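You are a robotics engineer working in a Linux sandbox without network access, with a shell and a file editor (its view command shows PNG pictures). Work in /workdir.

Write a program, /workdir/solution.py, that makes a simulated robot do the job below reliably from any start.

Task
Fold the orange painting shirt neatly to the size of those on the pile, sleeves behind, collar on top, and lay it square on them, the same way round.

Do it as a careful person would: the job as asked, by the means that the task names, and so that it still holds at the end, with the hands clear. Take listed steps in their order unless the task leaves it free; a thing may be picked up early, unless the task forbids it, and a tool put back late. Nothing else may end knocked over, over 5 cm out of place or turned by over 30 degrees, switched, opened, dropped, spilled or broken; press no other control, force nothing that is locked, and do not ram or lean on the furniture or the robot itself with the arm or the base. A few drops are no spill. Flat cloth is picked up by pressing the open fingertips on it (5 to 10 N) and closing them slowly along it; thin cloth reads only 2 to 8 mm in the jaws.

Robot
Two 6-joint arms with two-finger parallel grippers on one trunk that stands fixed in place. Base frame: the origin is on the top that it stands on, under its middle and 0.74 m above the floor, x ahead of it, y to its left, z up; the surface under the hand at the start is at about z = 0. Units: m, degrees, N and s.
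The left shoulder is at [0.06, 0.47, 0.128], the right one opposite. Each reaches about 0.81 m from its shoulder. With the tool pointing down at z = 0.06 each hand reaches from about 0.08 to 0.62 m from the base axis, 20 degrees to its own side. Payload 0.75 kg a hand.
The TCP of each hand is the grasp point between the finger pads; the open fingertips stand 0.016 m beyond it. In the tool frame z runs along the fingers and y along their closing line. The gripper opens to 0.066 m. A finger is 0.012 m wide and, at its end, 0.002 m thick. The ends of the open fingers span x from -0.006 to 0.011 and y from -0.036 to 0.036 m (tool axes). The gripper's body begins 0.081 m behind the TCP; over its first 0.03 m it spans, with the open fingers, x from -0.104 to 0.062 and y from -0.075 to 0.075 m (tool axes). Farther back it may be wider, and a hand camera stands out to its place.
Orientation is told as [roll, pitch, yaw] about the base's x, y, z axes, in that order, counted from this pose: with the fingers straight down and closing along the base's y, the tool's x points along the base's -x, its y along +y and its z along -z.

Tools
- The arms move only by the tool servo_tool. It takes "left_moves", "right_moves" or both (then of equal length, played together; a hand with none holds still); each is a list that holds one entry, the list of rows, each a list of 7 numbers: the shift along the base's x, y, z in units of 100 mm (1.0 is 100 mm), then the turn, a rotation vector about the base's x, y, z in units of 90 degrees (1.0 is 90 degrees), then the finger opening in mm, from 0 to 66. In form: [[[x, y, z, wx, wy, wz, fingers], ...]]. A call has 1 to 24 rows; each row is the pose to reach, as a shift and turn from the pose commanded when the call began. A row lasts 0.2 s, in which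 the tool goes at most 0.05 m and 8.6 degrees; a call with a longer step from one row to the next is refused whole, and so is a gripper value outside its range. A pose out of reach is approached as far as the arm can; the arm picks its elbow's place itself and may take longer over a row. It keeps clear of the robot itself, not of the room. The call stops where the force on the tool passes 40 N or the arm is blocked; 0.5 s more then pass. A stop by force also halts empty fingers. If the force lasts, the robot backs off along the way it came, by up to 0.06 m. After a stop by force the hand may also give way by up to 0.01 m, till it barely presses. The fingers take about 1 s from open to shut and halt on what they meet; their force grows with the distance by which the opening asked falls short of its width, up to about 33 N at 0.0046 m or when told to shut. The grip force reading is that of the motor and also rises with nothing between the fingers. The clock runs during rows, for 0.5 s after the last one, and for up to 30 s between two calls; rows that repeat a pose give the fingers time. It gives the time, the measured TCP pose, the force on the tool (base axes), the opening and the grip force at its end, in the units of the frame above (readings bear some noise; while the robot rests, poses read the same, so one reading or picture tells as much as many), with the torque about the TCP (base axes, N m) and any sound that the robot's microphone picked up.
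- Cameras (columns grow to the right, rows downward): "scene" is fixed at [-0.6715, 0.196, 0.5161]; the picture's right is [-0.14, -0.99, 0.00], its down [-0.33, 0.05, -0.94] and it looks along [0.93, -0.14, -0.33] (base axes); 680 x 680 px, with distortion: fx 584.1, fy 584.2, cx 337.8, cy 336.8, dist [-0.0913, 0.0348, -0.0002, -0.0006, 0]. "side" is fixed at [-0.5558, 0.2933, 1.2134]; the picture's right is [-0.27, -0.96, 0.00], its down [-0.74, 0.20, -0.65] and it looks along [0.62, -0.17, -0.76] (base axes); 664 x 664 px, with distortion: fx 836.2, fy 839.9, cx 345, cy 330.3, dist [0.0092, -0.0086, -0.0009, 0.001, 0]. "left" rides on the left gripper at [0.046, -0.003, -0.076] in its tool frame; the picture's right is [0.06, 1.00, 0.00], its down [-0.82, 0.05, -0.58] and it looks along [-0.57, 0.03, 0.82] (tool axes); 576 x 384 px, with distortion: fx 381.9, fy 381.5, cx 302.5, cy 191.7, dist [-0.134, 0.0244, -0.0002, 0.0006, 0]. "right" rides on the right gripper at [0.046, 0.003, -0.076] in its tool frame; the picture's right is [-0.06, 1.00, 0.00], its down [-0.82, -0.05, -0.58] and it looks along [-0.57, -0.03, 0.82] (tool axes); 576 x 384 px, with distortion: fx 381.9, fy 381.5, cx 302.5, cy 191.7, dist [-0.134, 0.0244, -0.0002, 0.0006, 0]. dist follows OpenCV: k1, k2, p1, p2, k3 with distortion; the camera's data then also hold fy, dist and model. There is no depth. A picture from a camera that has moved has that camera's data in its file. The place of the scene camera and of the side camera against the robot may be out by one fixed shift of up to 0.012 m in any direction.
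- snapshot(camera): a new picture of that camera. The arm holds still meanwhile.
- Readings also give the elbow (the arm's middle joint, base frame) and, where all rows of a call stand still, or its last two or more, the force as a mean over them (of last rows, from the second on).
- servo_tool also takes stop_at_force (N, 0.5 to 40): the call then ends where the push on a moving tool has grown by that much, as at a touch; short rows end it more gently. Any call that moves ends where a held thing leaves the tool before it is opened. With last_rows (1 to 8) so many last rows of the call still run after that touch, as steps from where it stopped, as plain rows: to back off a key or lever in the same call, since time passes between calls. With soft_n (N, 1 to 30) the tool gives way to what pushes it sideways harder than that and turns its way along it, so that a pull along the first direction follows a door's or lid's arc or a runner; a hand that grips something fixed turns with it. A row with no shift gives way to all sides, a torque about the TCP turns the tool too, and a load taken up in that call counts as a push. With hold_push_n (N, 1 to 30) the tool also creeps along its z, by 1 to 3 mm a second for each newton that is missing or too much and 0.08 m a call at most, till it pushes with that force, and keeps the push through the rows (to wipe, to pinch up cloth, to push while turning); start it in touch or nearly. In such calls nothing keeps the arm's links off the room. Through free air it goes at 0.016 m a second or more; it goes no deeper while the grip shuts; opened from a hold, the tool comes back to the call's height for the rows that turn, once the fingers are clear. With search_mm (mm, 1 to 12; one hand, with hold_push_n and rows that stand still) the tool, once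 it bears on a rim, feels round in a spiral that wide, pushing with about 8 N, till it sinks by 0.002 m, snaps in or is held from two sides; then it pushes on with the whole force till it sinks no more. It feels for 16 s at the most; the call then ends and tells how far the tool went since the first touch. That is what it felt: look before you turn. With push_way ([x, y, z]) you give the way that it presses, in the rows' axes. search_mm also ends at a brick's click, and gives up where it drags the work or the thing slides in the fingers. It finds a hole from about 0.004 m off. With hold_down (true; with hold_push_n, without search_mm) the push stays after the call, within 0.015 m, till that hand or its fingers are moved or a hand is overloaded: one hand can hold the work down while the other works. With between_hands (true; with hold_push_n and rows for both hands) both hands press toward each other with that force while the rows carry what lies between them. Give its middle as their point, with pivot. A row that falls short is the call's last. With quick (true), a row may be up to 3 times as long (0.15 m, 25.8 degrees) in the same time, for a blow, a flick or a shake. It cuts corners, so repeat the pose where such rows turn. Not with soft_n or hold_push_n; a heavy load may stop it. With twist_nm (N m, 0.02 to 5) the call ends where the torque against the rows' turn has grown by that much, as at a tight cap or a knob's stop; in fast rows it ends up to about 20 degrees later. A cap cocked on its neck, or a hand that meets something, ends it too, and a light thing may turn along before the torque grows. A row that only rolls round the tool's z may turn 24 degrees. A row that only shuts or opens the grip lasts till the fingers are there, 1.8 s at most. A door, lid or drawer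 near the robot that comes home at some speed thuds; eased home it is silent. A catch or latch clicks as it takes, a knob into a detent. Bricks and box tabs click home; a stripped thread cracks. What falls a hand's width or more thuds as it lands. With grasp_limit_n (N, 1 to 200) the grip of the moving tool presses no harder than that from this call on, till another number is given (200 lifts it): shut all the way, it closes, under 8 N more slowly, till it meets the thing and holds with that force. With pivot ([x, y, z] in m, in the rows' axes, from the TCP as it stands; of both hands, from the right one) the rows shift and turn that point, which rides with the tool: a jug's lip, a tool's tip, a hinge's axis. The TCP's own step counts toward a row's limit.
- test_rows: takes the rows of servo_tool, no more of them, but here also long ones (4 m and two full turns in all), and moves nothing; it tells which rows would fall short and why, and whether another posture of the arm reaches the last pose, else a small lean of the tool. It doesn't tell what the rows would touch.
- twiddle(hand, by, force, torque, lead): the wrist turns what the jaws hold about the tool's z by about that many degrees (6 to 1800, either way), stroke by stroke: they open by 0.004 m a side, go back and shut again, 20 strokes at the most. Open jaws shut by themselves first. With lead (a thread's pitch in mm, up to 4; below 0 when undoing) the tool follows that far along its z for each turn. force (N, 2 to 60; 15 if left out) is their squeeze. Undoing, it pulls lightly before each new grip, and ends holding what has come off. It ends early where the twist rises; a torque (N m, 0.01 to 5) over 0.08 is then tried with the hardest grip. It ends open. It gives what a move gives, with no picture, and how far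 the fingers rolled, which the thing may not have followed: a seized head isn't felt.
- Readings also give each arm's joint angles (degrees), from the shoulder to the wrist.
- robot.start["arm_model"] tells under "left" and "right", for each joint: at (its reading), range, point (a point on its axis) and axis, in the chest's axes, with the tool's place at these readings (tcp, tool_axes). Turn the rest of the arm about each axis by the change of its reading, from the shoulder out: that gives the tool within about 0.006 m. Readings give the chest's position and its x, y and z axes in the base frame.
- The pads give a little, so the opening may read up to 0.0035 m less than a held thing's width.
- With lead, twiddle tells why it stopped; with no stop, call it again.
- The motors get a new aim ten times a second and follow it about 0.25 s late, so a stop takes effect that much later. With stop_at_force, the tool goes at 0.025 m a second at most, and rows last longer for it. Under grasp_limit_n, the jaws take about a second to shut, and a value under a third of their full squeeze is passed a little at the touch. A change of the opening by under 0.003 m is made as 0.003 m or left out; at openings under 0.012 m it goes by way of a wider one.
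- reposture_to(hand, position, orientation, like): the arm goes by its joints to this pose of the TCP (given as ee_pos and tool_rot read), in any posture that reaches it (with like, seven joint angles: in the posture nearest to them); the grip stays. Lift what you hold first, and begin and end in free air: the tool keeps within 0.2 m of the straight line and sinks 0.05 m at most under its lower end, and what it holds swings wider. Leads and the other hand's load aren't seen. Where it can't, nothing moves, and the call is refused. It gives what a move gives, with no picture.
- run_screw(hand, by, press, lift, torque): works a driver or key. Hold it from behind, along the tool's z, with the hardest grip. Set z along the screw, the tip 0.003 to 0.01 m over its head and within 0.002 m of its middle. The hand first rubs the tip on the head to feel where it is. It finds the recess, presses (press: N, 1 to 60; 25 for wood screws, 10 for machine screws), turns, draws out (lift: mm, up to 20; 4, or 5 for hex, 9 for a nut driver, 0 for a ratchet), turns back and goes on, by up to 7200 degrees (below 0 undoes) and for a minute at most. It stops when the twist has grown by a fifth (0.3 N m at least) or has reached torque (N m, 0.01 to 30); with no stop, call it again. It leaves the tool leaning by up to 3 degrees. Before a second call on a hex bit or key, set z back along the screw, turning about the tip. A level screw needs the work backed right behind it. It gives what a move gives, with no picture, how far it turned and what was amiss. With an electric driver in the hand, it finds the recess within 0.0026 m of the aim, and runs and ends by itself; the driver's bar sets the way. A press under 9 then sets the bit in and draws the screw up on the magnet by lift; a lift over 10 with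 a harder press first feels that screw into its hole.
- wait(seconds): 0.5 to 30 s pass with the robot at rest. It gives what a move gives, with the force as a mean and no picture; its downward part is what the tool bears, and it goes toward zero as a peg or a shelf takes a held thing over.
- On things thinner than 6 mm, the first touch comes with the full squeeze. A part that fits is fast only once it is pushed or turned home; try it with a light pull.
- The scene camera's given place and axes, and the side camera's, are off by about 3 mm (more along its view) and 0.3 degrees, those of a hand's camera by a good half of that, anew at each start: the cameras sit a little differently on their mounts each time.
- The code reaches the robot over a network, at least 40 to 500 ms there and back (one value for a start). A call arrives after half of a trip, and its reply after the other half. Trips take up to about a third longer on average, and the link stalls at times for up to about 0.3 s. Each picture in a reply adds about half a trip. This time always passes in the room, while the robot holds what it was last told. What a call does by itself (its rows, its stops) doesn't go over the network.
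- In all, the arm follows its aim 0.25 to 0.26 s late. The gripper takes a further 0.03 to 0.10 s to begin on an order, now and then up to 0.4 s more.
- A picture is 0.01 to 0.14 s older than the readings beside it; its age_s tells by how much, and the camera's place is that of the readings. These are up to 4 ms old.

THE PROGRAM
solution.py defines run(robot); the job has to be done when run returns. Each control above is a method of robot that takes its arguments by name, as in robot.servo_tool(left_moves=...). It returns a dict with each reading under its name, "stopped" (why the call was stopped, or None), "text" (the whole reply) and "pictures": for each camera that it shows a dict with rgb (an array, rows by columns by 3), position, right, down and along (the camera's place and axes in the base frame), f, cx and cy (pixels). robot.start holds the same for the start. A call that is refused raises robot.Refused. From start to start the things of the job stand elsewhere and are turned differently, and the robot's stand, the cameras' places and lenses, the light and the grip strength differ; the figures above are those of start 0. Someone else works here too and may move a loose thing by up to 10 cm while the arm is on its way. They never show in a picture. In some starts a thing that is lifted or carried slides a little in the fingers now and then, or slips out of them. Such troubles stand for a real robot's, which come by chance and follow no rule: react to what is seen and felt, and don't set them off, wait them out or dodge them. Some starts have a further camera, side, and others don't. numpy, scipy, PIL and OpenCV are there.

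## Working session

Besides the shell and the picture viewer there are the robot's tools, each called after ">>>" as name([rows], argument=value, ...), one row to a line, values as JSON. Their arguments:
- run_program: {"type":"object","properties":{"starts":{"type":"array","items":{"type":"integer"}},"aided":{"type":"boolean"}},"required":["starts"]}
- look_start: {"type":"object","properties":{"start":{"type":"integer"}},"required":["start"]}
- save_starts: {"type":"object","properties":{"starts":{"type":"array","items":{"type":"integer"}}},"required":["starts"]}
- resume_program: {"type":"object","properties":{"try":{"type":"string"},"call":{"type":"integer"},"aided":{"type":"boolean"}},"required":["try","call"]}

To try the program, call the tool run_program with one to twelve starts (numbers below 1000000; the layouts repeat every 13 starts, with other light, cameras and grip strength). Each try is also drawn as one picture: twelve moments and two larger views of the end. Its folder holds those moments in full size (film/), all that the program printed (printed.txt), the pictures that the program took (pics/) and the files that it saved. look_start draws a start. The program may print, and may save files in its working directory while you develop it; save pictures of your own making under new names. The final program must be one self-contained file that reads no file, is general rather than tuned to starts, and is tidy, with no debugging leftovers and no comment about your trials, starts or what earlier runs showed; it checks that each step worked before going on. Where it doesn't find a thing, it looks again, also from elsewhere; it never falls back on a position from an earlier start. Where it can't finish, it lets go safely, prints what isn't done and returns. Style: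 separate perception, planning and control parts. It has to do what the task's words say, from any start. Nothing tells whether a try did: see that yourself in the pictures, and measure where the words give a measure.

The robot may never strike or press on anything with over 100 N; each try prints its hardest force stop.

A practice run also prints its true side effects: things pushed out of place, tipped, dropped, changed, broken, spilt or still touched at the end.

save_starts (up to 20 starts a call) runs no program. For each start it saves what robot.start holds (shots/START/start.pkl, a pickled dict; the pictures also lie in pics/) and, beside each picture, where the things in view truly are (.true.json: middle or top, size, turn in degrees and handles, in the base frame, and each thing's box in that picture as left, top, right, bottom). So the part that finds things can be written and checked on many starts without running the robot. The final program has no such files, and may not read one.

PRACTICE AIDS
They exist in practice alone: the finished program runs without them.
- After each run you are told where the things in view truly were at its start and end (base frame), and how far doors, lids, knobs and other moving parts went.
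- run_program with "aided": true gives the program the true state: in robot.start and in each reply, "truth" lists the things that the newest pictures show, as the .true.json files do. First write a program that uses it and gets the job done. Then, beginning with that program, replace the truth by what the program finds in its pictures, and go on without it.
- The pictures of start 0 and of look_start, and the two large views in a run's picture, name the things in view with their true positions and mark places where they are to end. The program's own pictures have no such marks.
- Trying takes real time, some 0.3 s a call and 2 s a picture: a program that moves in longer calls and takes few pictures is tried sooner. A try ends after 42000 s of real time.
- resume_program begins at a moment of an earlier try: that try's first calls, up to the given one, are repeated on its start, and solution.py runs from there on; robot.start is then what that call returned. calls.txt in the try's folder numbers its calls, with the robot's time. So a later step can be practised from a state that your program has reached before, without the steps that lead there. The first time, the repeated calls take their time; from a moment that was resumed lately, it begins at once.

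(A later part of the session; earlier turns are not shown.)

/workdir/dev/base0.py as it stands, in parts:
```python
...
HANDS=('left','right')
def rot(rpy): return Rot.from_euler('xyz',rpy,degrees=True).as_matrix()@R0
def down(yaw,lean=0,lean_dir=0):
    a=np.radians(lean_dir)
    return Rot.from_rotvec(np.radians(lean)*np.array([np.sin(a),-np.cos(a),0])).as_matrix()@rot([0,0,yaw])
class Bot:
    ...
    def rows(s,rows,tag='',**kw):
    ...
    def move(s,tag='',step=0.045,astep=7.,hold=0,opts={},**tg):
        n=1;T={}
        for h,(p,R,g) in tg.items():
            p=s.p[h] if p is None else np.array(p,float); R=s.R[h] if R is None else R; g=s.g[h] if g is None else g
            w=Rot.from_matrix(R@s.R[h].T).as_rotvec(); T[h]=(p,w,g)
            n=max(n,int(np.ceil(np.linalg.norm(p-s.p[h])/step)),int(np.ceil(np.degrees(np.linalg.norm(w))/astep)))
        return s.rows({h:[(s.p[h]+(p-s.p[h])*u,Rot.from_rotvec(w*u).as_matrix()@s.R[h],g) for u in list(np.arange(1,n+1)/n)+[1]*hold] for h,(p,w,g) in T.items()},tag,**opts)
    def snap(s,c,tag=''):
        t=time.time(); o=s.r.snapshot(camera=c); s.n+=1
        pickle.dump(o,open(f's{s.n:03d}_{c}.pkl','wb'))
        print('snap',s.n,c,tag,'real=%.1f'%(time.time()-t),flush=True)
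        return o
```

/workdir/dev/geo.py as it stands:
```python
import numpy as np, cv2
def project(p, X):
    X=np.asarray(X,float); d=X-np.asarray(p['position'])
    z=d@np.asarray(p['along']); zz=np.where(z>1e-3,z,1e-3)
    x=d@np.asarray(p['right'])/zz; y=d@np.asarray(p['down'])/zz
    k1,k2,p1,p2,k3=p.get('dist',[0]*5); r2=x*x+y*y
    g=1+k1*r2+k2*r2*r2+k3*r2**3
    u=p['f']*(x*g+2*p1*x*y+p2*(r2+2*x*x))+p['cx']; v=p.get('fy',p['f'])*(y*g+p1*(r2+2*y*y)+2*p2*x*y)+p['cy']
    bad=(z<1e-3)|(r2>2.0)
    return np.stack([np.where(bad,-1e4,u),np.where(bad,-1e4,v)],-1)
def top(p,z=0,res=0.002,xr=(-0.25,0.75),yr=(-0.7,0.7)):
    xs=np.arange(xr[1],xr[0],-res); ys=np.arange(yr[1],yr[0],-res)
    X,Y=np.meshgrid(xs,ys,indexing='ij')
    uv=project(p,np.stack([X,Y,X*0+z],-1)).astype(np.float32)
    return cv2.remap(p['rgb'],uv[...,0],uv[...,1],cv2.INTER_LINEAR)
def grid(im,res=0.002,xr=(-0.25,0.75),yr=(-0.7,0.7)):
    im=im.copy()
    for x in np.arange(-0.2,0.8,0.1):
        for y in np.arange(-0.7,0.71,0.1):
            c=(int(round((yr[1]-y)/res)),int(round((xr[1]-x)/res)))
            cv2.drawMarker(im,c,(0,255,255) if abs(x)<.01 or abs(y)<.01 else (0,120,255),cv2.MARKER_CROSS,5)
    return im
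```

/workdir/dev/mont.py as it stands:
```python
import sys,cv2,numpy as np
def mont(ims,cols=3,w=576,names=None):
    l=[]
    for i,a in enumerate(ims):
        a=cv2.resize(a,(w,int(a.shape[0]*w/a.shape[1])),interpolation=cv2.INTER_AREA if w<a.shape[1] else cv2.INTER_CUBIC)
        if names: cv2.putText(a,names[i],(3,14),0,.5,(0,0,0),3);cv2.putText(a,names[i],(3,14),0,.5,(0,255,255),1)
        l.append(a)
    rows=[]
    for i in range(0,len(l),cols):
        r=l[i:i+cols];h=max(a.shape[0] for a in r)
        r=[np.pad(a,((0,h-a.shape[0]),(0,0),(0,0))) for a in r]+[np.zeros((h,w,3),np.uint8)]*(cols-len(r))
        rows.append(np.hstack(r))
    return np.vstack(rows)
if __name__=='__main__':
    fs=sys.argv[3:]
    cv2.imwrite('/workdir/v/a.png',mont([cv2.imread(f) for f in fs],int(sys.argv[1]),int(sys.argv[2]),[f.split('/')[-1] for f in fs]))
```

View /workdir/v/a.png

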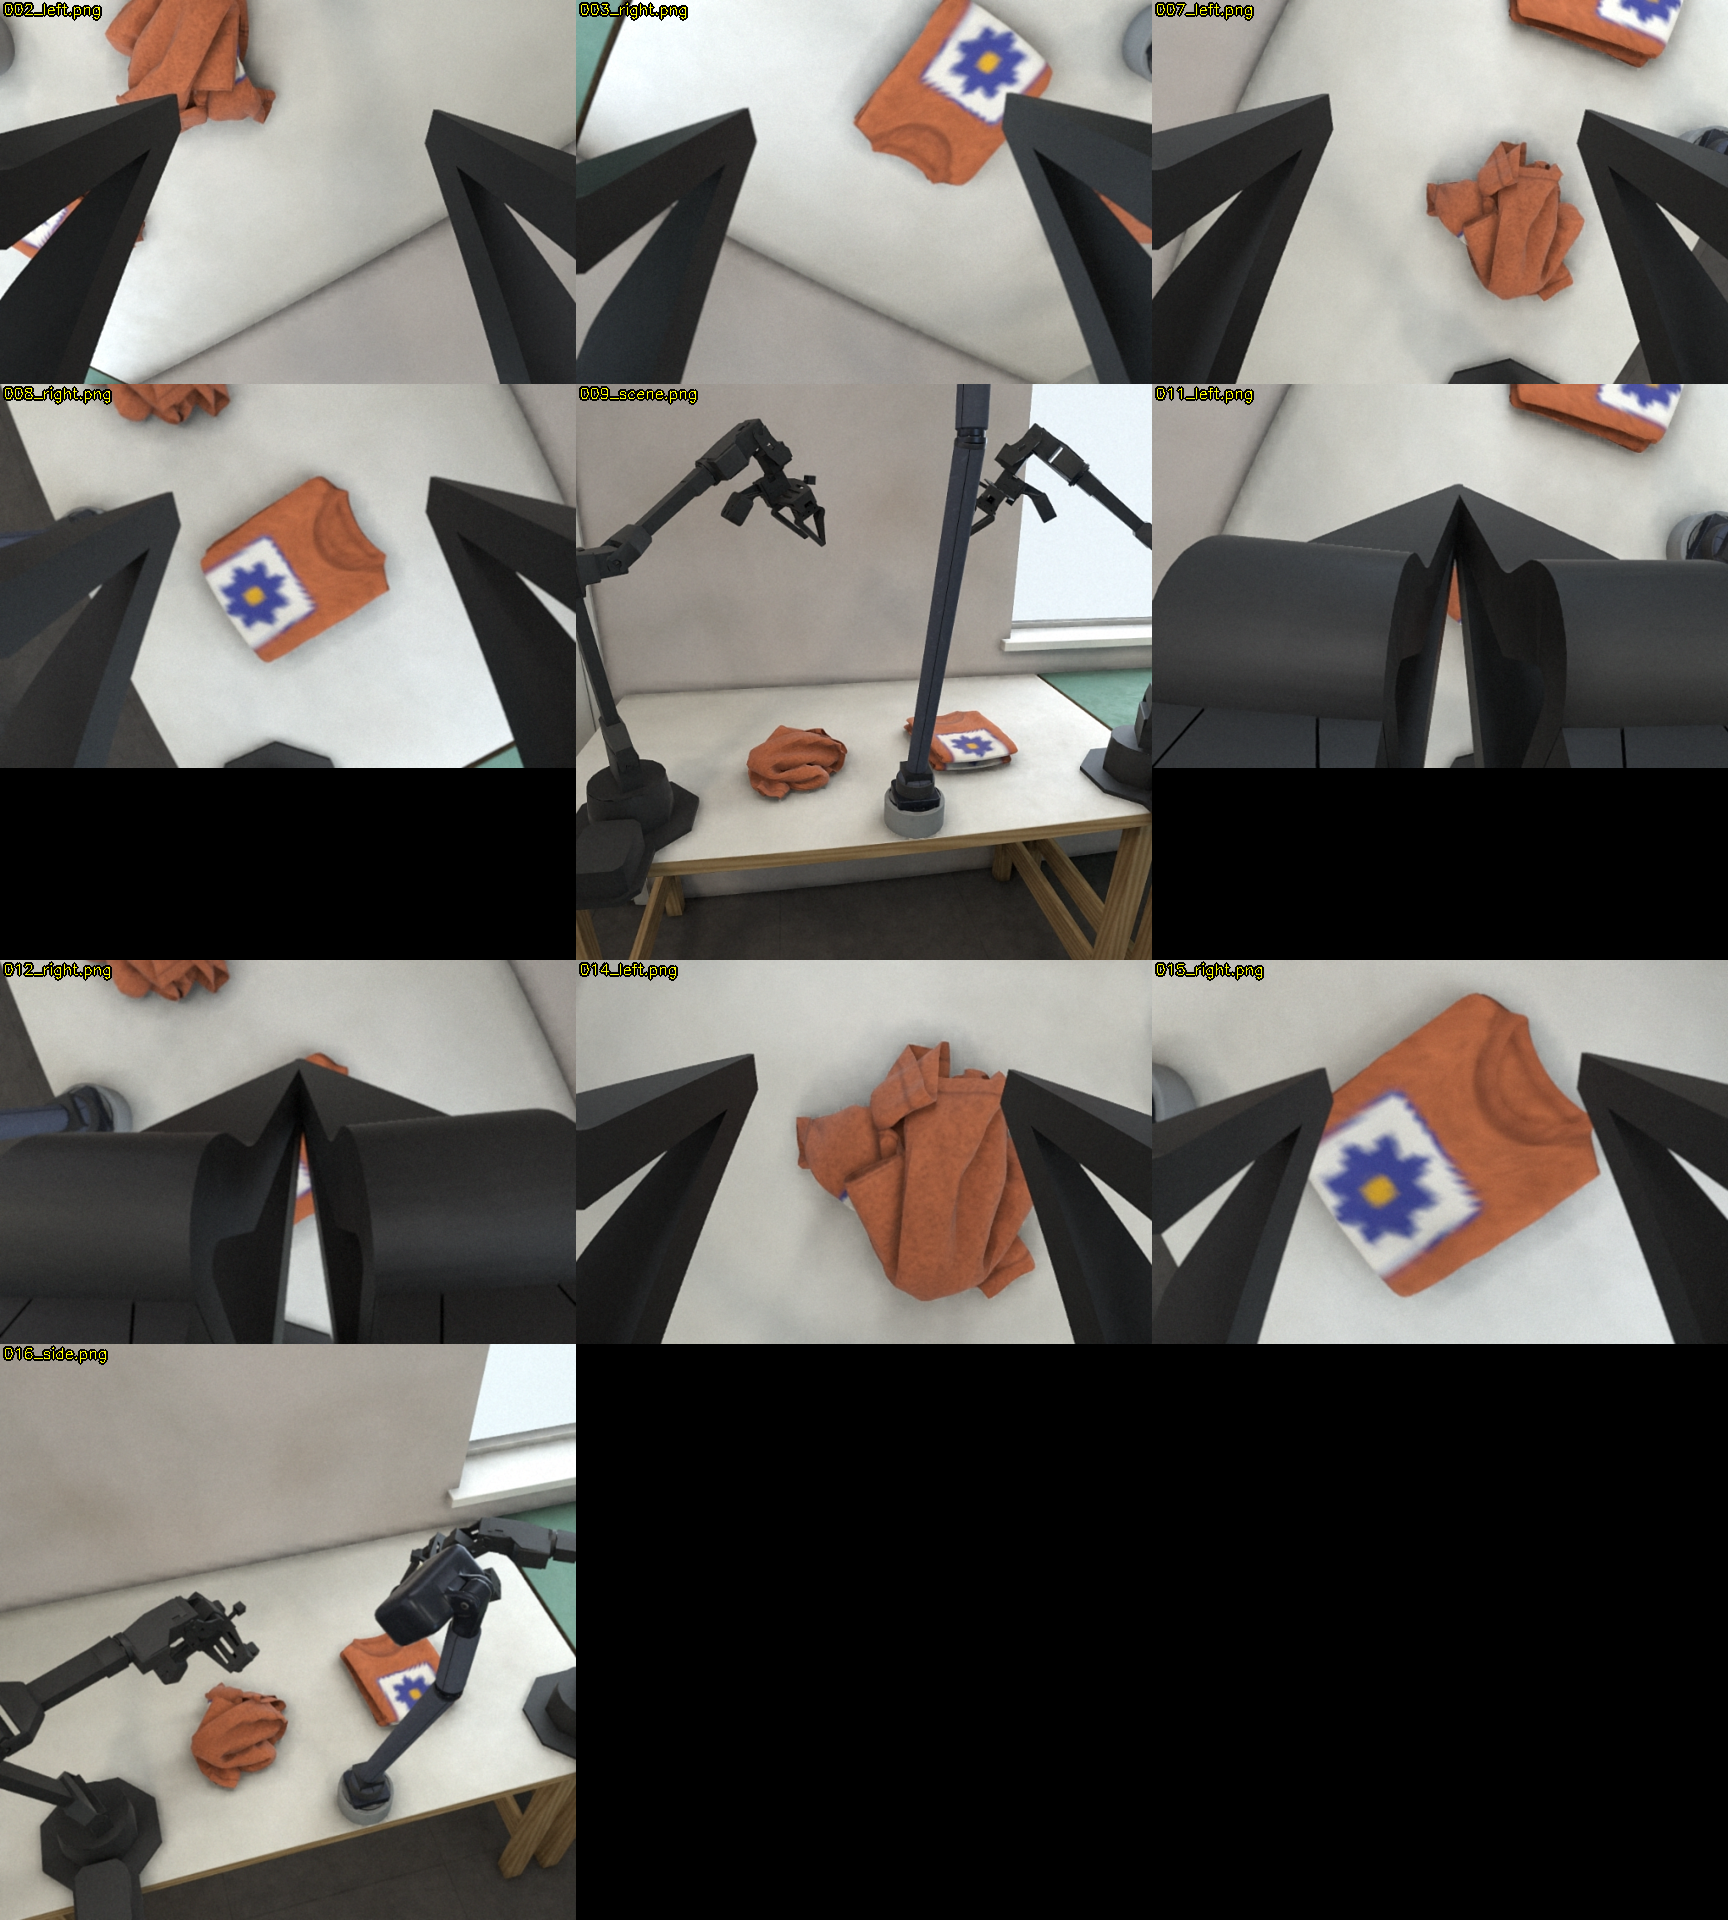

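```bash
cd /workdir && cat > dev/e1.py <<'EOF'
def tr(o):
    for t in o.get('truth',[]):
        if 'painting' in t['name']: print('   TRUE',{k:t[k] for k in t if k in('centre','own_corners','neck','lies_open','top_z')})
def run(robot):
    b=Bot(robot)
    P=np.array([0.295,0.21,0.0])
    b.move('up',left=(P+[0,0,.12],down(-60),None),right=([0.3,-0.3,0.3],down(90,50,90),None))
    b.snap('left')
    b.move('dn',left=(P+[0,0,.04],None,40))
    b.snap('left')
    for z in (0.03,0.022,0.016,0.012,0.008):
        b.move('dn',left=(P+[0,0,z],None,40),hold=2)
    b.snap('left')
    b.rows({'left':[(b.p['left'],b.R['left'],g) for g in (30,20,10,0)]},'close')
    b.snap('left')
    b.move('lift',left=(P+[0,0,.2],None,0),step=.03)
    tr(b.snap('side'));b.snap('right')
    b.move('lift',left=([0.3,0.15,0.58],down(-60,60,-60),0),step=.03)
    tr(b.snap('side'));b.snap('right');b.snap('scene');b.snap('left')
    t=time.time();robot.wait(seconds=2);print(time.time()-t)
    tr(b.snap('scene'))
EOF
cat dev/base0.py dev/e1.py > solution.py
```

```text
(no output)
```

>>> run_program(starts=[0], aided=true)

```text
start 0: the program ran to its end; ended at 24 s after 22 calls; force stops 0; side effects: painting shirt is still touched; picture: runs/003_start0/film.png
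truly, at the start (base frame, m): orange painting shirt middle [0.197, 0.194, 0.028], its own corners (two of the hem, then the upper outer ends) [[0.133, 0.184, 0.002], [0.195, 0.116, 0.002], [0.234, 0.104, 0.001], [0.123, 0.25, 0.001]], the middle of its top edge [0.297, 0.217, 0.002], 20% lying open; folded orange shirt middle [0.241, -0.158, 0.031], turned -83.0 degrees; folded orange shirt middle [0.253, -0.148, 0.01], turned -86.0 degrees
truly, at the end (base frame, m): orange painting shirt middle [0.319, 0.126, 0.368], its own corners (two of the hem, then the upper outer ends) [[0.325, 0.138, 0.14], [0.29, 0.094, 0.18], [0.366, 0.065, 0.409], [0.375, 0.152, 0.295]], the middle of its top edge [0.341, 0.119, 0.548], 11% lying open; folded orange shirt middle [0.241, -0.158, 0.031], turned -83.0 degrees; folded orange shirt middle [0.253, -0.148, 0.01], turned -86.0 degrees
up l t=3.6 real=6.0 cmd [0.295 0.21  0.12 ] err [-3.3  5.2 -2.9] rerr [0.2 0.6 0.3] F [-2.6, 1.9, -0.6] w 0.066 0.0  []
up r t=3.6 real=6.0 cmd [ 0.3 -0.3  0.3] err [ 2.1 -2.2  1.3] rerr [ 0.3  0.4 -0.5] F [-0.4, 0.0, 0.4] w 0.066 0.1  []
snap 1 left  real=4.4
dn l t=4.8 real=6.5 cmd [0.295 0.21  0.04 ] err [0.9 0.3 2.4] rerr [-0.5 -0.1 -0. ] F [0.3, -1.4, 2.3] w 0.04 0.1  []
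snap 2 left  real=3.1
dn l t=6.2 real=39.1 cmd [0.295 0.21  0.03 ] err [0.8 0.6 1.8] rerr [-0.6 -0.1 -0. ] F [1.4, -0.5, 1.5] w 0.04 0.1  []
dn l t=7.4 real=26.6 cmd [0.295 0.21  0.022] err [0.5 0.8 2.6] rerr [-0.4 -0.  -0. ] F [1.7, 0.6, 4.1] w 0.04 0.1  []
dn l t=8.7 real=26.3 cmd [0.295 0.21  0.016] err [ 1.9 -0.8  7.3] rerr [-0.8 -0.4 -0.1] F [-0.7, 1.6, 14.4] w 0.04 0.1  []
dn l t=9.9 real=23.1 cmd [0.295 0.21  0.012] err [ 3.2 -2.4 10.9] rerr [-1.2 -0.7 -0.3] F [-1.6, 3.2, 21.0] w 0.04 0.1  []
dn l t=11.1 real=22.0 cmd [0.295 0.21  0.008] err [ 3.9 -3.5 14.6] rerr [-1.5 -1.  -0.5] F [-1.9, 4.1, 26.6] w 0.04 0.0  []
snap 3 left  real=6.1
close l t=14.1 real=57.8 cmd [0.295 0.21  0.008] err [ 1.1 -8.6 12.9] rerr [-2.  -1.4 -0.3] F [-3.7, -0.9, 21.5] w 0.0035 32.9  []
snap 4 left  real=3.4
lift l t=16.3 real=47.8 cmd [0.295 0.21  0.2  ] err [ -1.2   0.4 -10.7] rerr [ 0.8  0.9 -0.1] F [0.1, 0.5, -3.0] w 0.0035 33.0  []
snap 5 side  real=4.4
   TRUE {'centre': [0.24, 0.214, 0.059], 'top_z': 0.188, 'own_corners': [[0.193, 0.217, 0.002], [0.237, 0.134, 0.003], [0.285, 0.153, 0.006], [0.211, 0.284, 0.001]], 'lies_open': 0.18, 'neck': [0.323, 0.216, 0.156]}
snap 6 right  real=7.8
lift l t=20.0 real=66.6 cmd [0.3  0.15 0.58] err [ 4.5 -2.5 -4.9] rerr [0.4 0.3 0.1] F [1.7, -1.4, 2.6] w 0.0032 32.9  []
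snap 7 side  real=5.2
   TRUE {'centre': [0.32, 0.128, 0.367], 'top_z': 0.598, 'own_corners': [[0.33, 0.141, 0.14], [0.293, 0.099, 0.179], [0.368, 0.064, 0.409], [0.377, 0.153, 0.295]], 'lies_open': 0.1, 'neck': [0.342, 0.119, 0.548]}
snap 8 right  real=3.3
snap 9 scene  real=4.3
snap 10 left  real=3.2
36.385942459106445
snap 11 scene  real=2.8
   TRUE {'centre': [0.319, 0.126, 0.368], 'top_z': 0.599, 'own_corners': [[0.325, 0.137, 0.14], [0.29, 0.094, 0.18], [0.366, 0.065, 0.409], [0.375, 0.152, 0.295]], 'lies_open': 0.11, 'neck': [0.341, 0.119, 0.548]}
```

>>> save_starts(starts=[13,14,15,16,17,18,19,20,21,22,23,24,25,26,27,28,29,30,31,32])

```text
shots/13: start.pkl, pics/000_scene.true.json, pics/000_right.true.json, pics/000_left.true.json, pics/000_side.true.json
shots/14: start.pkl, pics/000_scene.true.json, pics/000_right.true.json, pics/000_left.true.json, pics/000_side.true.json
shots/15: start.pkl, pics/000_scene.true.json, pics/000_right.true.json, pics/000_left.true.json, pics/000_side.true.json
shots/16: start.pkl, pics/000_scene.true.json, pics/000_right.true.json, pics/000_left.true.json, pics/000_side.true.json
shots/17: start.pkl, pics/000_scene.true.json, pics/000_right.true.json, pics/000_left.true.json, pics/000_side.true.json
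shots/18: start.pkl, pics/000_scene.true.json, pics/000_right.true.json, pics/000_left.true.json, pics/000_side.true.json
shots/19: start.pkl, pics/000_scene.true.json, pics/000_right.true.json, pics/000_left.true.json, pics/000_side.true.json
shots/20: start.pkl, pics/000_scene.true.json, pics/000_right.true.json, pics/000_left.true.json, pics/000_side.true.json
shots/21: start.pkl, pics/000_scene.true.json, pics/000_right.true.json, pics/000_left.true.json, pics/000_side.true.json
shots/22: start.pkl, pics/000_scene.true.json, pics/000_right.true.json, pics/000_left.true.json, pics/000_side.true.json
shots/23: start.pkl, pics/000_scene.true.json, pics/000_right.true.json, pics/000_left.true.json, pics/000_side.true.json
shots/24: start.pkl, pics/000_scene.true.json, pics/000_right.true.json, pics/000_left.true.json, pics/000_side.true.json
shots/25: start.pkl, pics/000_scene.true.json, pics/000_right.true.json, pics/000_left.true.json, pics/000_side.true.json
shots/26: start.pkl, pics/000_scene.true.json, pics/000_right.true.json, pics/000_left.true.json, pics/000_side.true.json
shots/27: start.pkl, pics/000_scene.true.json, pics/000_right.true.json, pics/000_left.true.json, pics/000_side.true.json
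shots/28: start.pkl, pics/000_scene.true.json, pics/000_right.true.json, pics/000_left.true.json, pics/000_side.true.json
shots/29: start.pkl, pics/000_scene.true.json, pics/000_right.true.json, pics/000_left.true.json, pics/000_side.true.json
shots/30: start.pkl, pics/000_scene.true.json, pics/000_right.true.json, pics/000_left.true.json, pics/000_side.true.json
shots/31: start.pkl, pics/000_scene.true.json, pics/000_right.true.json, pics/000_left.true.json, pics/000_side.true.json
shots/32: start.pkl, pics/000_scene.true.json, pics/000_right.true.json, pics/000_left.true.json, pics/000_side.true.json
```

```bash
cd /workdir; python3 dev/mont.py 4 480 $(ls runs/003_start0/pics/*.png | grep -v 000_); python3 -c "
import pickle,numpy as np,json,cv2
for i in range(13,33):
    s=pickle.load(open(f'shots/{i}/start.pkl','rb'))
    t=json.load(open(f'shots/{i}/pics/000_scene.true.json'))['things']
    print(i,i%13,s['pictures']['scene']['position'],s['pictures']['scene']['f'],s['pictures'].get('side',{}).get('position'),s['pictures']['left']['f'],s['pictures']['left']['rgb'].shape,t[0]['centre'],t[0]['neck'],[(q['centre'],q['yaw']) for q in t if 'folded' in q['name']][:1])
"
```

```text
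13 0 [-0.598   0.191   0.4694] 644.3 [ 0.2209 -0.7368  0.7807] 381.9 (384, 576, 3) [0.197, 0.194, 0.028] [0.297, 0.217, 0.002] [([0.241, -0.158, 0.031], -83.0)]
14 1 [0.3729 0.8052 0.4988] 818.1 [-1.1121  0.2361  1.2348] 381.9 (384, 576, 3) [0.127, 0.1, 0.028] [0.221, 0.06, 0.002] [([0.136, -0.265, 0.031], -100.0)]
15 2 [ 1.0381 -0.1178  0.416 ] 467.4 [-0.079  -0.3661  0.8836] 381.9 (384, 576, 3) [0.191, -0.222, 0.028] [0.089, -0.215, 0.002] [([0.21, 0.249, 0.031], 77.0)]
16 3 [-0.4632  1.073   0.6386] 818.1 [ 0.0219 -0.5872  0.9487] 381.9 (384, 576, 3) [0.189, 0.07, 0.028] [0.291, 0.074, 0.002] [([0.29, -0.299, 0.031], -64.0)]
17 4 [0.4551 0.9054 0.3736] 818.1 [-0.7618  0.2777  1.0813] 381.9 (384, 576, 3) [0.222, 0.113, 0.028] [0.309, 0.06, 0.002] [([0.28, -0.243, 0.031], -118.0)]
18 5 [ 1.038  -0.0409  0.3803] 459.1 [-0.1664 -0.3498  0.8823] 381.9 (384, 576, 3) [0.203, -0.112, 0.028] [0.103, -0.092, 0.002] [([0.15, 0.251, 0.031], 124.0)]
19 6 [ 0.8627 -0.6587  0.3337] 566.7 [ 1.1736 -0.393   0.9652] 381.9 (384, 576, 3) [0.215, -0.261, 0.028] [0.113, -0.256, 0.002] [([0.219, 0.263, 0.031], 93.0)]
20 7 [-0.6957  0.1569  0.5232] 623.5 [-0.0442  0.616   0.8575] 381.9 (384, 576, 3) [0.145, 0.095, 0.028] [0.239, 0.055, 0.002] [([0.192, -0.236, 0.031], -80.0)]
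21 8 [-0.4093  0.5763  0.4152] 701.3 [ 0.6301 -0.6555  0.7044] 381.9 (384, 576, 3) [0.234, 0.05, 0.028] [0.331, 0.02, 0.002] [([0.283, -0.279, 0.031], -80.0)]
22 9 [-0.9206  0.5012  0.5146] 818.1 [ 0.6026 -0.6602  0.7301] 381.9 (384, 576, 3) [0.199, 0.123, 0.028] [0.3, 0.106, 0.002] [([0.279, -0.297, 0.031], -108.0)]
23 10 [-0.5112  0.8796  0.6295] 818.1 [-0.1674  0.3828  0.8967] 381.9 (384, 576, 3) [0.189, 0.184, 0.028] [0.291, 0.196, 0.002] [([0.213, -0.253, 0.031], -62.0)]
24 11 [0.8608 0.6581 0.4085] 661.4 [1.2908 0.1654 0.8859] 381.9 (384, 576, 3) [0.194, -0.232, 0.028] [0.093, -0.224, 0.002] [([0.154, 0.21, 0.031], 77.0)]
25 12 [ 1.0422 -0.1515  0.4617] 430.7 [0.6858 0.6608 0.6537] 381.9 (384, 576, 3) [0.223, -0.184, 0.028] [0.124, -0.159, 0.002] [([0.099, 0.221, 0.031], 119.0)]
26 0 [-0.602   0.2516  0.4835] 638.9 [ 0.3757 -0.6176  0.8793] 381.9 (384, 576, 3) [0.197, 0.194, 0.028] [0.297, 0.217, 0.002] [([0.241, -0.158, 0.031], -83.0)]
27 1 [-0.596   0.3682  0.4536] 686.8 [-1.1185  0.186   1.2209] 381.9 (384, 576, 3) [0.127, 0.1, 0.028] [0.221, 0.06, 0.002] [([0.136, -0.265, 0.031], -100.0)]
28 2 [1.0709 0.2942 0.4358] 461.6 [ 0.8517 -0.3924  0.7284] 381.9 (384, 576, 3) [0.191, -0.222, 0.028] [0.089, -0.215, 0.002] [([0.21, 0.249, 0.031], 77.0)]
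29 3 [-1.0059  0.3052  0.424 ] 818.1 [0.3367 0.4973 0.8889] 381.9 (384, 576, 3) [0.189, 0.07, 0.028] [0.291, 0.074, 0.002] [([0.29, -0.299, 0.031], -64.0)]
30 4 [-0.6227  0.3503  0.4509] 657.8 [ 0.0152 -0.6853  0.8425] 381.9 (384, 576, 3) [0.222, 0.113, 0.028] [0.309, 0.06, 0.002] [([0.28, -0.243, 0.031], -118.0)]
31 5 [0.8922 0.5971 0.3938] 608.7 [-0.0811 -0.6104  0.7778] 381.9 (384, 576, 3) [0.203, -0.112, 0.028] [0.103, -0.092, 0.002] [([0.15, 0.251, 0.031], 124.0)]
32 6 [0.9281 0.4449 0.5436] 559.9 [ 0.8014 -0.3538  0.6704] 381.9 (384, 576, 3) [0.215, -0.26, 0.028] [0.113, -0.256, 0.002] [([0.219, 0.263, 0.031], 93.0)]
```

View /workdir/v/a.png

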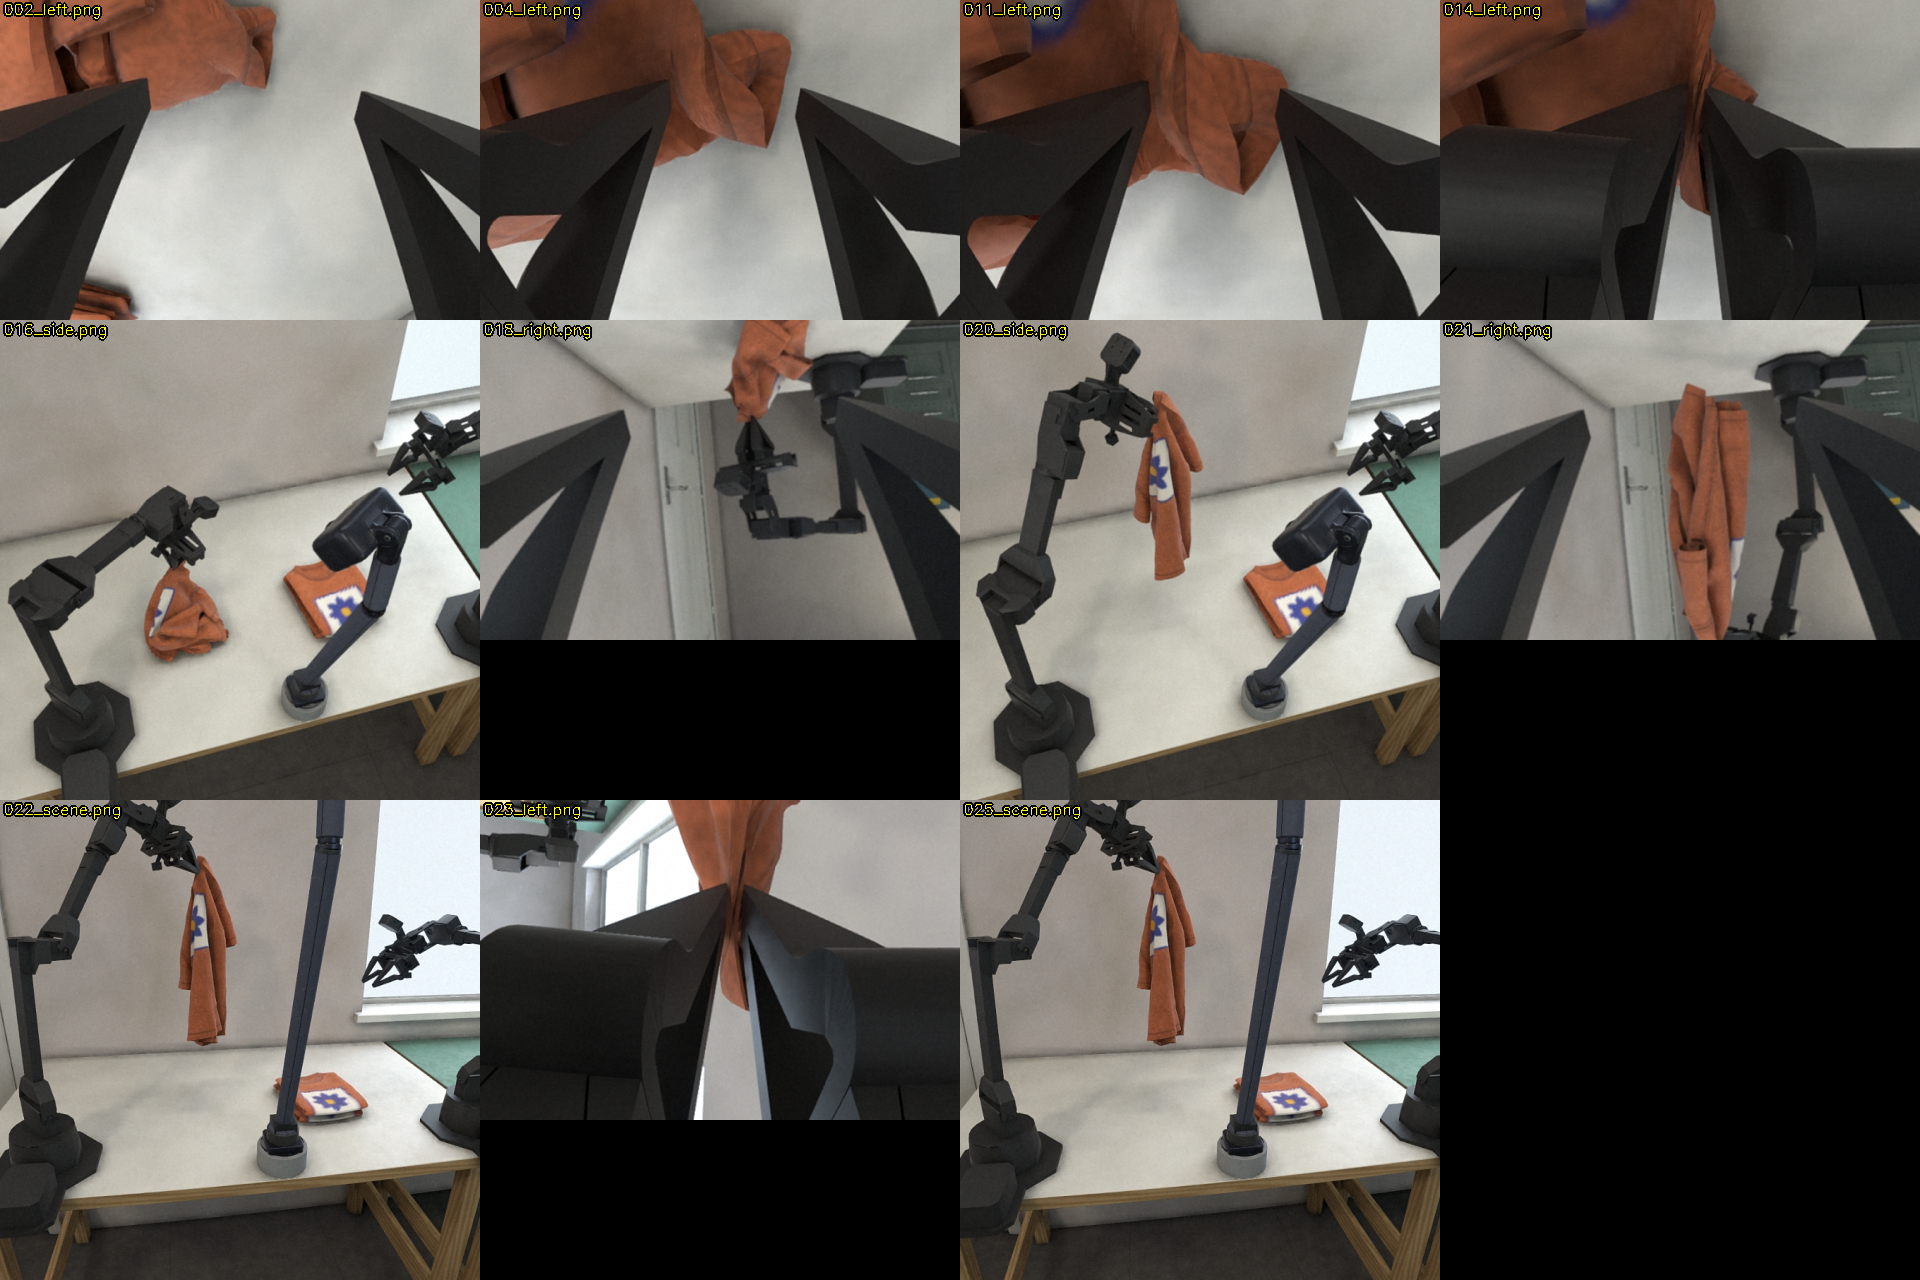

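```bash
cd /workdir
python3 -c "
import sys;sys.path.insert(0,'dev')
from geo import *
from mont import mont
import pickle,glob
l=[];n=[]
for f in sorted(glob.glob('runs/002_start0/s*.pkl')):
    if '006' in f or '007' in f: continue
    o=pickle.load(open(f,'rb'));p=list(o['pictures'].values())[0]
    kw=dict(res=.001,xr=(-.1,.5),yr=(-.45,.45))
    a=grid(top(p,z=0.0 if 'left' in f else .042,**kw),**kw)
    for t in o['truth']:
        if 'corners' in t:
            for c in t['corners']: cv2.circle(a,(int((.45-c[1])*1e3),int((.5-c[0])*1e3)),4,(0,255,0),-1)
        elif t['centre'][2]>.02: 
            c=t['centre'];y=np.radians(t['yaw']);u=np.array([np.cos(y),np.sin(y)]);v=np.array([-u[1],u[0]])
            q=np.array([c[:2]+u*.0945*i+v*.1145*j for i,j in((1,1),(1,-1),(-1,-1),(-1,1))])
            cv2.polylines(a,[np.int32(np.c_[.45-q[:,1],.5-q[:,0]]*1e3)],True,(0,255,0),2)
    l.append(a[:,:,::-1]);n.append(f[-14:])
cv2.imwrite('v/a.png',mont(l,3,600,n))
"
```

```text
(no output)
```

View /workdir/v/a.png

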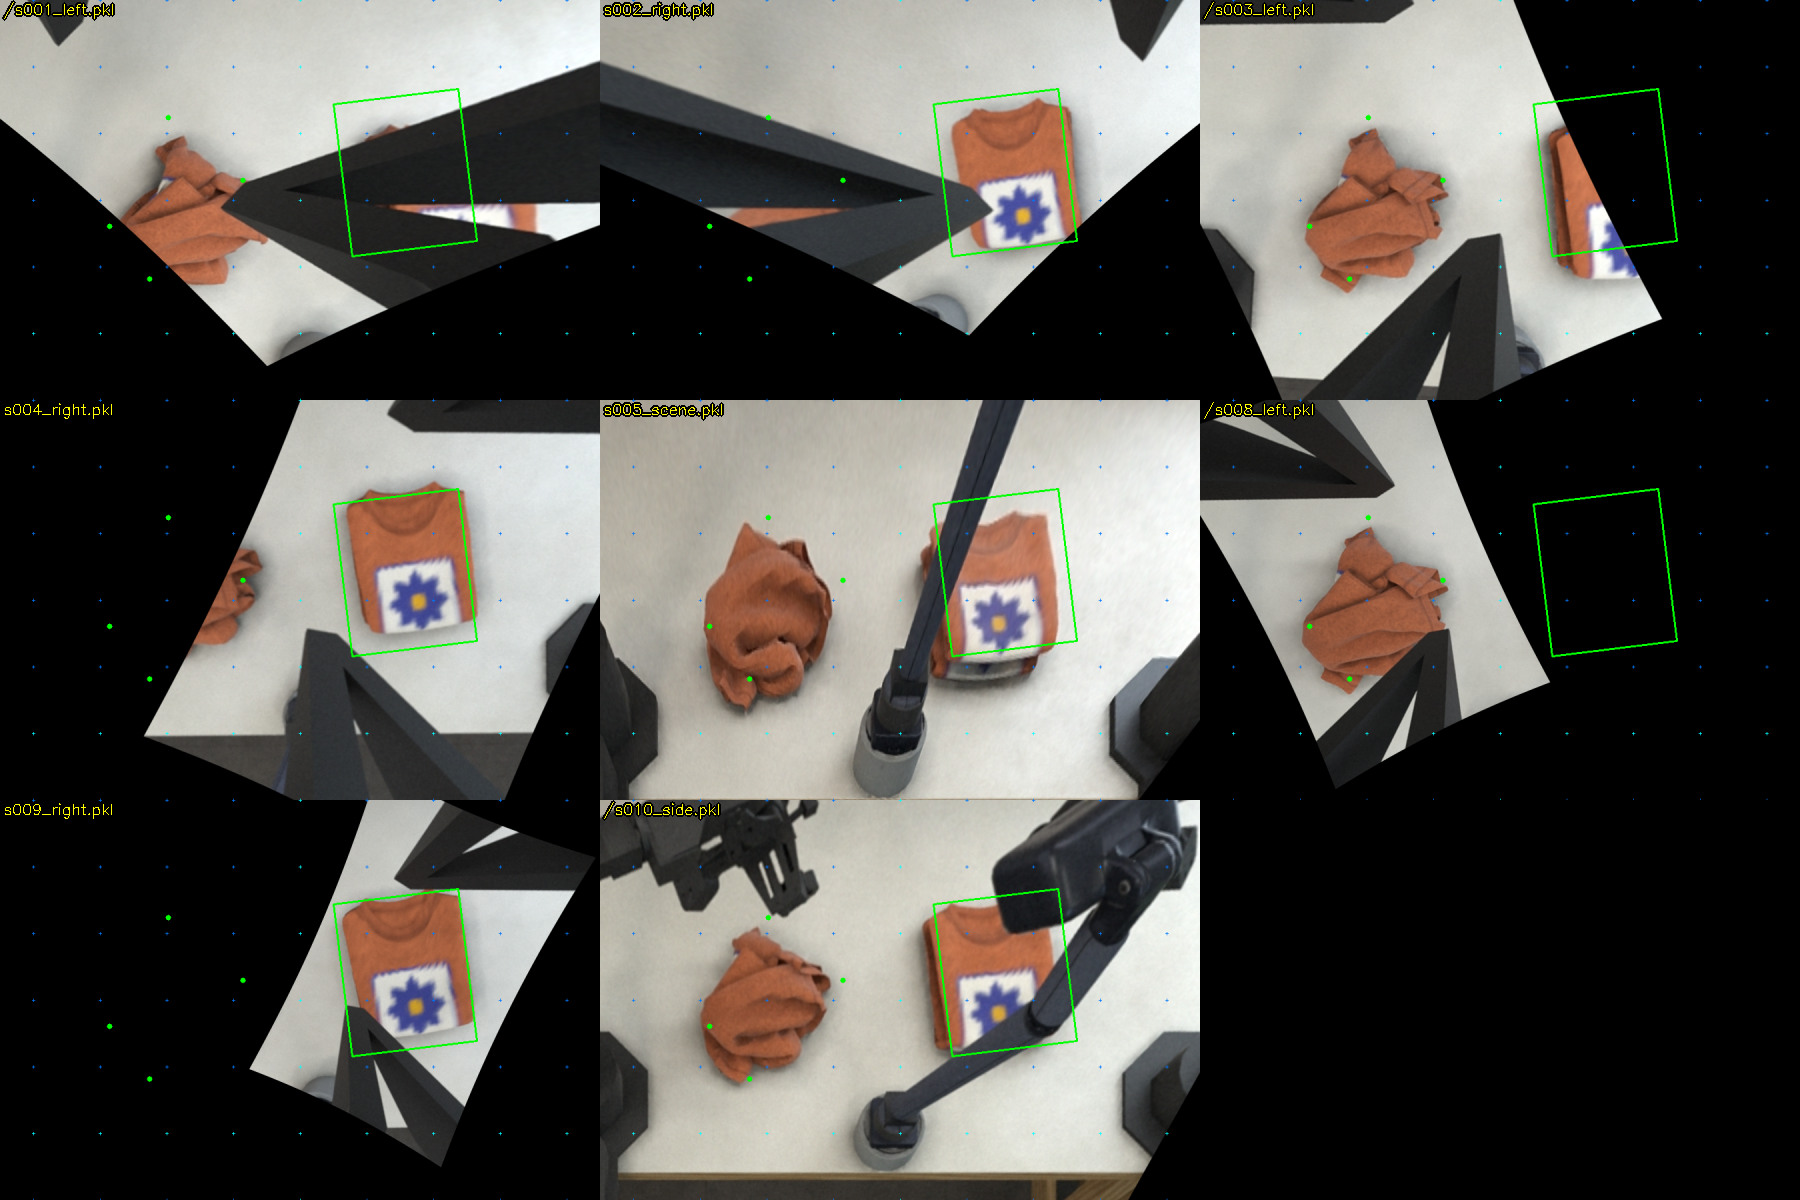

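```bash
cd /workdir && cat >> dev/base0.py <<'EOF'
SH={'left':np.array([.06,.47,.1279]),'right':np.array([.06,-.47,.1279])}
SG={'left':-1,'right':1}
L1,L2,L3,A1=.30594,.3,.1998,11.31
def Rz(a): return Rot.from_euler('z',a,degrees=True).as_matrix()
def Ry(a): return Rot.from_euler('y',a,degrees=True).as_matrix()
def fk(h,q):
    s=SG[h]; R=Rz(s*q[0]); p=SH[h]+R@Ry(q[1]+A1)@[0,0,L1]
    R=R@Ry(q[1]+q[2]); p=p+R@[0,0,L2]
    R=R@Rz(s*q[3])@Ry(q[4])@Rz(s*q[5])
    return p+R@[0,0,L3],R
def ik(h,p,R):
    s=SG[h]; w=np.asarray(p)-R[:,2]*L3-SH[h]; a=np.degrees(np.arctan2(w[1],w[0])); r=np.hypot(w[0],w[1]); d=np.linalg.norm(w)
    if d>L1+L2-.003 or d<.1: return None
    e=np.degrees(np.arccos((d*d-L1*L1-L2*L2)/(2*L1*L2)))
    u=np.degrees(np.arctan2(r,w[2])-np.arccos((d*d+L1*L1-L2*L2)/(2*L1*d)))
    M=(Rz(a)@Ry(u+e)).T@R
    q=Rot.from_matrix(M).as_euler('ZYZ',degrees=True)
    if abs(q[0])>90: q=np.array([q[0]-180*np.sign(q[0]),-q[1],(q[2])%360-180])
    return np.array([s*a,u-A1,e+A1,s*q[0],q[1],s*q[2]])
def okq(q): return q is not None and -100<q[1]<67 and 14<q[2]<170 and -100<q[4]<123 and abs(q[5])<168
def azim(h,p): return np.degrees(np.arctan2(p[1]-SH[h][1],p[0]-SH[h][0]))
def radial(h,p,lean,roll=0): return Rz(azim(h,p))@Ry(180-lean)@Rz(roll)
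def tr(o,q=False):
    for t in o.get('truth',[]):
        if 'painting' in t['name']:
            if not q: print('   TRUE',{k:t[k] for k in t if k in('centre','own_corners','neck','lies_open','top_z')})
            return t
EOF
cat > dev/e1.py <<'EOF'
def poses(h,target,n,rng):
    out=[]
    while len(out)<n:
        p=np.array([rng.uniform(.17,.42),-SG[h]*rng.uniform(.13,.38),rng.uniform(.14,.5)])
        al=target+[*rng.normal(0,.02,2),0]-p; al/=np.linalg.norm(al)
        roll=-165+330*(len(out)+rng.uniform(-1,2))/n
        C=Rot.from_rotvec(al*rng.uniform(-np.pi,np.pi))*Rot.align_vectors([al],[[-.5,0,.866]])[0]
        R=C.as_matrix(); q=ik(h,p,R)
        if okq(q) and abs(q[5]-roll)<10 and abs(q[3])<45 and q[4]>25 and q[2]<150: out.append((p,R,q))
    return out
def jmove(b,qs):
    q0={h:ik(h,b.p[h],b.R[h]) for h in qs}
    for n in range(2,90):
        rows={h:[(*fk(h,q0[h]+(qs[h]-q0[h])*i/n),66) for i in range(0,n+1)] for h in qs}
        if all(np.linalg.norm(a[0]-c[0])<.09 and Rot.from_matrix(a[1]@c[1].T).magnitude()<np.radians(17) for l in rows.values() for a,c in zip(l,l[1:])): break
    b.rows({h:l[1:]+[l[-1]]*2 for h,l in rows.items()},'j',quick=True)
def run(robot):
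    b=Bot(robot); rng=np.random.default_rng(1); print('T0',time.time())
    T=robot.start['truth']; sh=tr(robot.start); pile=max([t for t in T if 'folded' in t['name']],key=lambda t:t['centre'][2])
    A,B=('left','right') if pile['centre'][1]<0 else ('right','left'); s=-SG[A]
    ps={h:poses(h,np.array(pile['centre']),16,rng) for h in HANDS}
    for i in list(range(8,16,2))+list(range(15,0,-2))+list(range(0,8,2)):
        jmove(b,{h:ps[h][i][2] for h in HANDS})
        for h in HANDS:
            b.snap(h); pickle.dump(b.last,open(f'r{b.n:03d}.pkl','wb'))
    print('T1',time.time())
    P=np.array(sh['neck']);P[2]=0; d=P-np.array(sh['centre']); yaw=np.degrees(np.arctan2(d[1],d[0]))
    yaw=azim(A,P)+(yaw-azim(A,P)+90)%180-90
    pb=np.array([.3,-s*.25,.3])
    b.move('up',**{A:(P+[0,0,.25],down(yaw),None),B:(pb,radial(B,pb,50),None)})
    b.move('dn',**{A:(P+[0,0,.05],None,50)})
    b.rows({A:[(P+[0,0,z],b.R[A],g) for z,g in ((.03,50),(.019,50),(.019,50),(.019,0))]},'pinch')
    H=np.array([.33,s*.08,.58])
    b.move('lift',**{A:(P+[0,0,.15],None,0)})
    b.move('lift',**{A:(H,radial(A,H,60),0)})
    for k in range(2):
        t=tr(b.snap('scene'));c=np.array(t['own_corners'][2:]);G=c[np.argmin(c[:,2])]+[0,0,.015]
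        R=radial(B,G,90 if G[2]>.2 else 65)
        b.move('pre',**{B:(G-R[:,2]*.12,R,66)});b.snap(B)
        b.move('in',**{B:(G+R[:,2]*.01,R,66)});b.snap(B)
        b.rows({B:[(b.p[B],R,0)]},'close');b.snap('side')
        if k==1: break
        pa=np.array([.3,s*.28,.4])
        b.move('low',**{A:([.32,s*.17,.45],radial(A,H,30),0)})
        b.rows({A:[(b.p[A],b.R[A],66)]},'open')
        H=np.array([.33,0,.63])
        b.move('swap',**{A:(pa,radial(A,pa,30),66),B:(H,radial(B,H,85),0)})
        A,B=B,A;s=-s
    print('T2',time.time())
EOF
cat dev/base0.py dev/e1.py > solution.py; python3 -c "
exec(open('solution.py').read())
print(fk('left',[58.8,-6.4,59.2,.6,94.3,169.2]),rot([-6.3,32.4,108.4]));print(ik('left',[0.2514, 0.1494, 0.4467],rot([-6.3,32.4,108.4])))
for c in ([.241,-.158,.03],[.15,.25,.03],[.21,.25,.03],[.29,-.3,.03]):
  for h in HANDS:
    t=time.time();ps=poses(h,np.array(c),16,np.random.default_rng(1));print(h,time.time()-t,flush=True)
" & sleep 100; kill %1
```

```text
(array([0.2518, 0.1493, 0.4463]), array([[ 0.2657, -0.9248,  0.2724],
       [-0.8019, -0.3689, -0.47  ],
       [ 0.5351, -0.0936, -0.8396]])) [[ 0.2665 -0.9246  0.2722]
 [-0.8012 -0.3695 -0.4707]
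 [ 0.5358 -0.0927 -0.8392]]
[ 58.8362  -6.4353  59.1718   0.6116  94.3271 169.2947]
left 3.9976015090942383
right 0.18334174156188965
left 0.45217013359069824
```

```bash
cd /workdir && python3 - <<'EOF'
s=open('dev/e1.py').read()
s=s.replace("    out=[]\n    while len(out)<n:\n","    out=[];k=0\n    while len(out)<n:\n        k+=1\n")
s=s.replace("abs(q[5]-roll)<10 and abs(q[3])<45 and q[4]>25 and q[2]<150: out.append((p,R,q))","abs(q[5]-roll)<10+k*.1 and abs(q[3])<45 and q[4]>25 and q[2]<150: out.append((p,R,q));k=0")
open('dev/e1.py','w').write(s)
EOF
cat dev/base0.py dev/e1.py > solution.py; timeout 60 python3 -c "
exec(open('solution.py').read())
for c in ([.241,-.158,.03],[.15,.25,.03],[.21,.25,.03],[.29,-.3,.03]):
  for h in HANDS:
    t=time.time();ps=poses(h,np.array(c),16,np.random.default_rng(1));print(h,time.time()-t,flush=True)
"
```

```text
left 0.6614727973937988
right 0.08433294296264648
left 0.1445775032043457
right 1.3605873584747314
left 0.10853171348571777
right 1.0805180072784424
left 1.0438339710235596
right 0.08781099319458008
```

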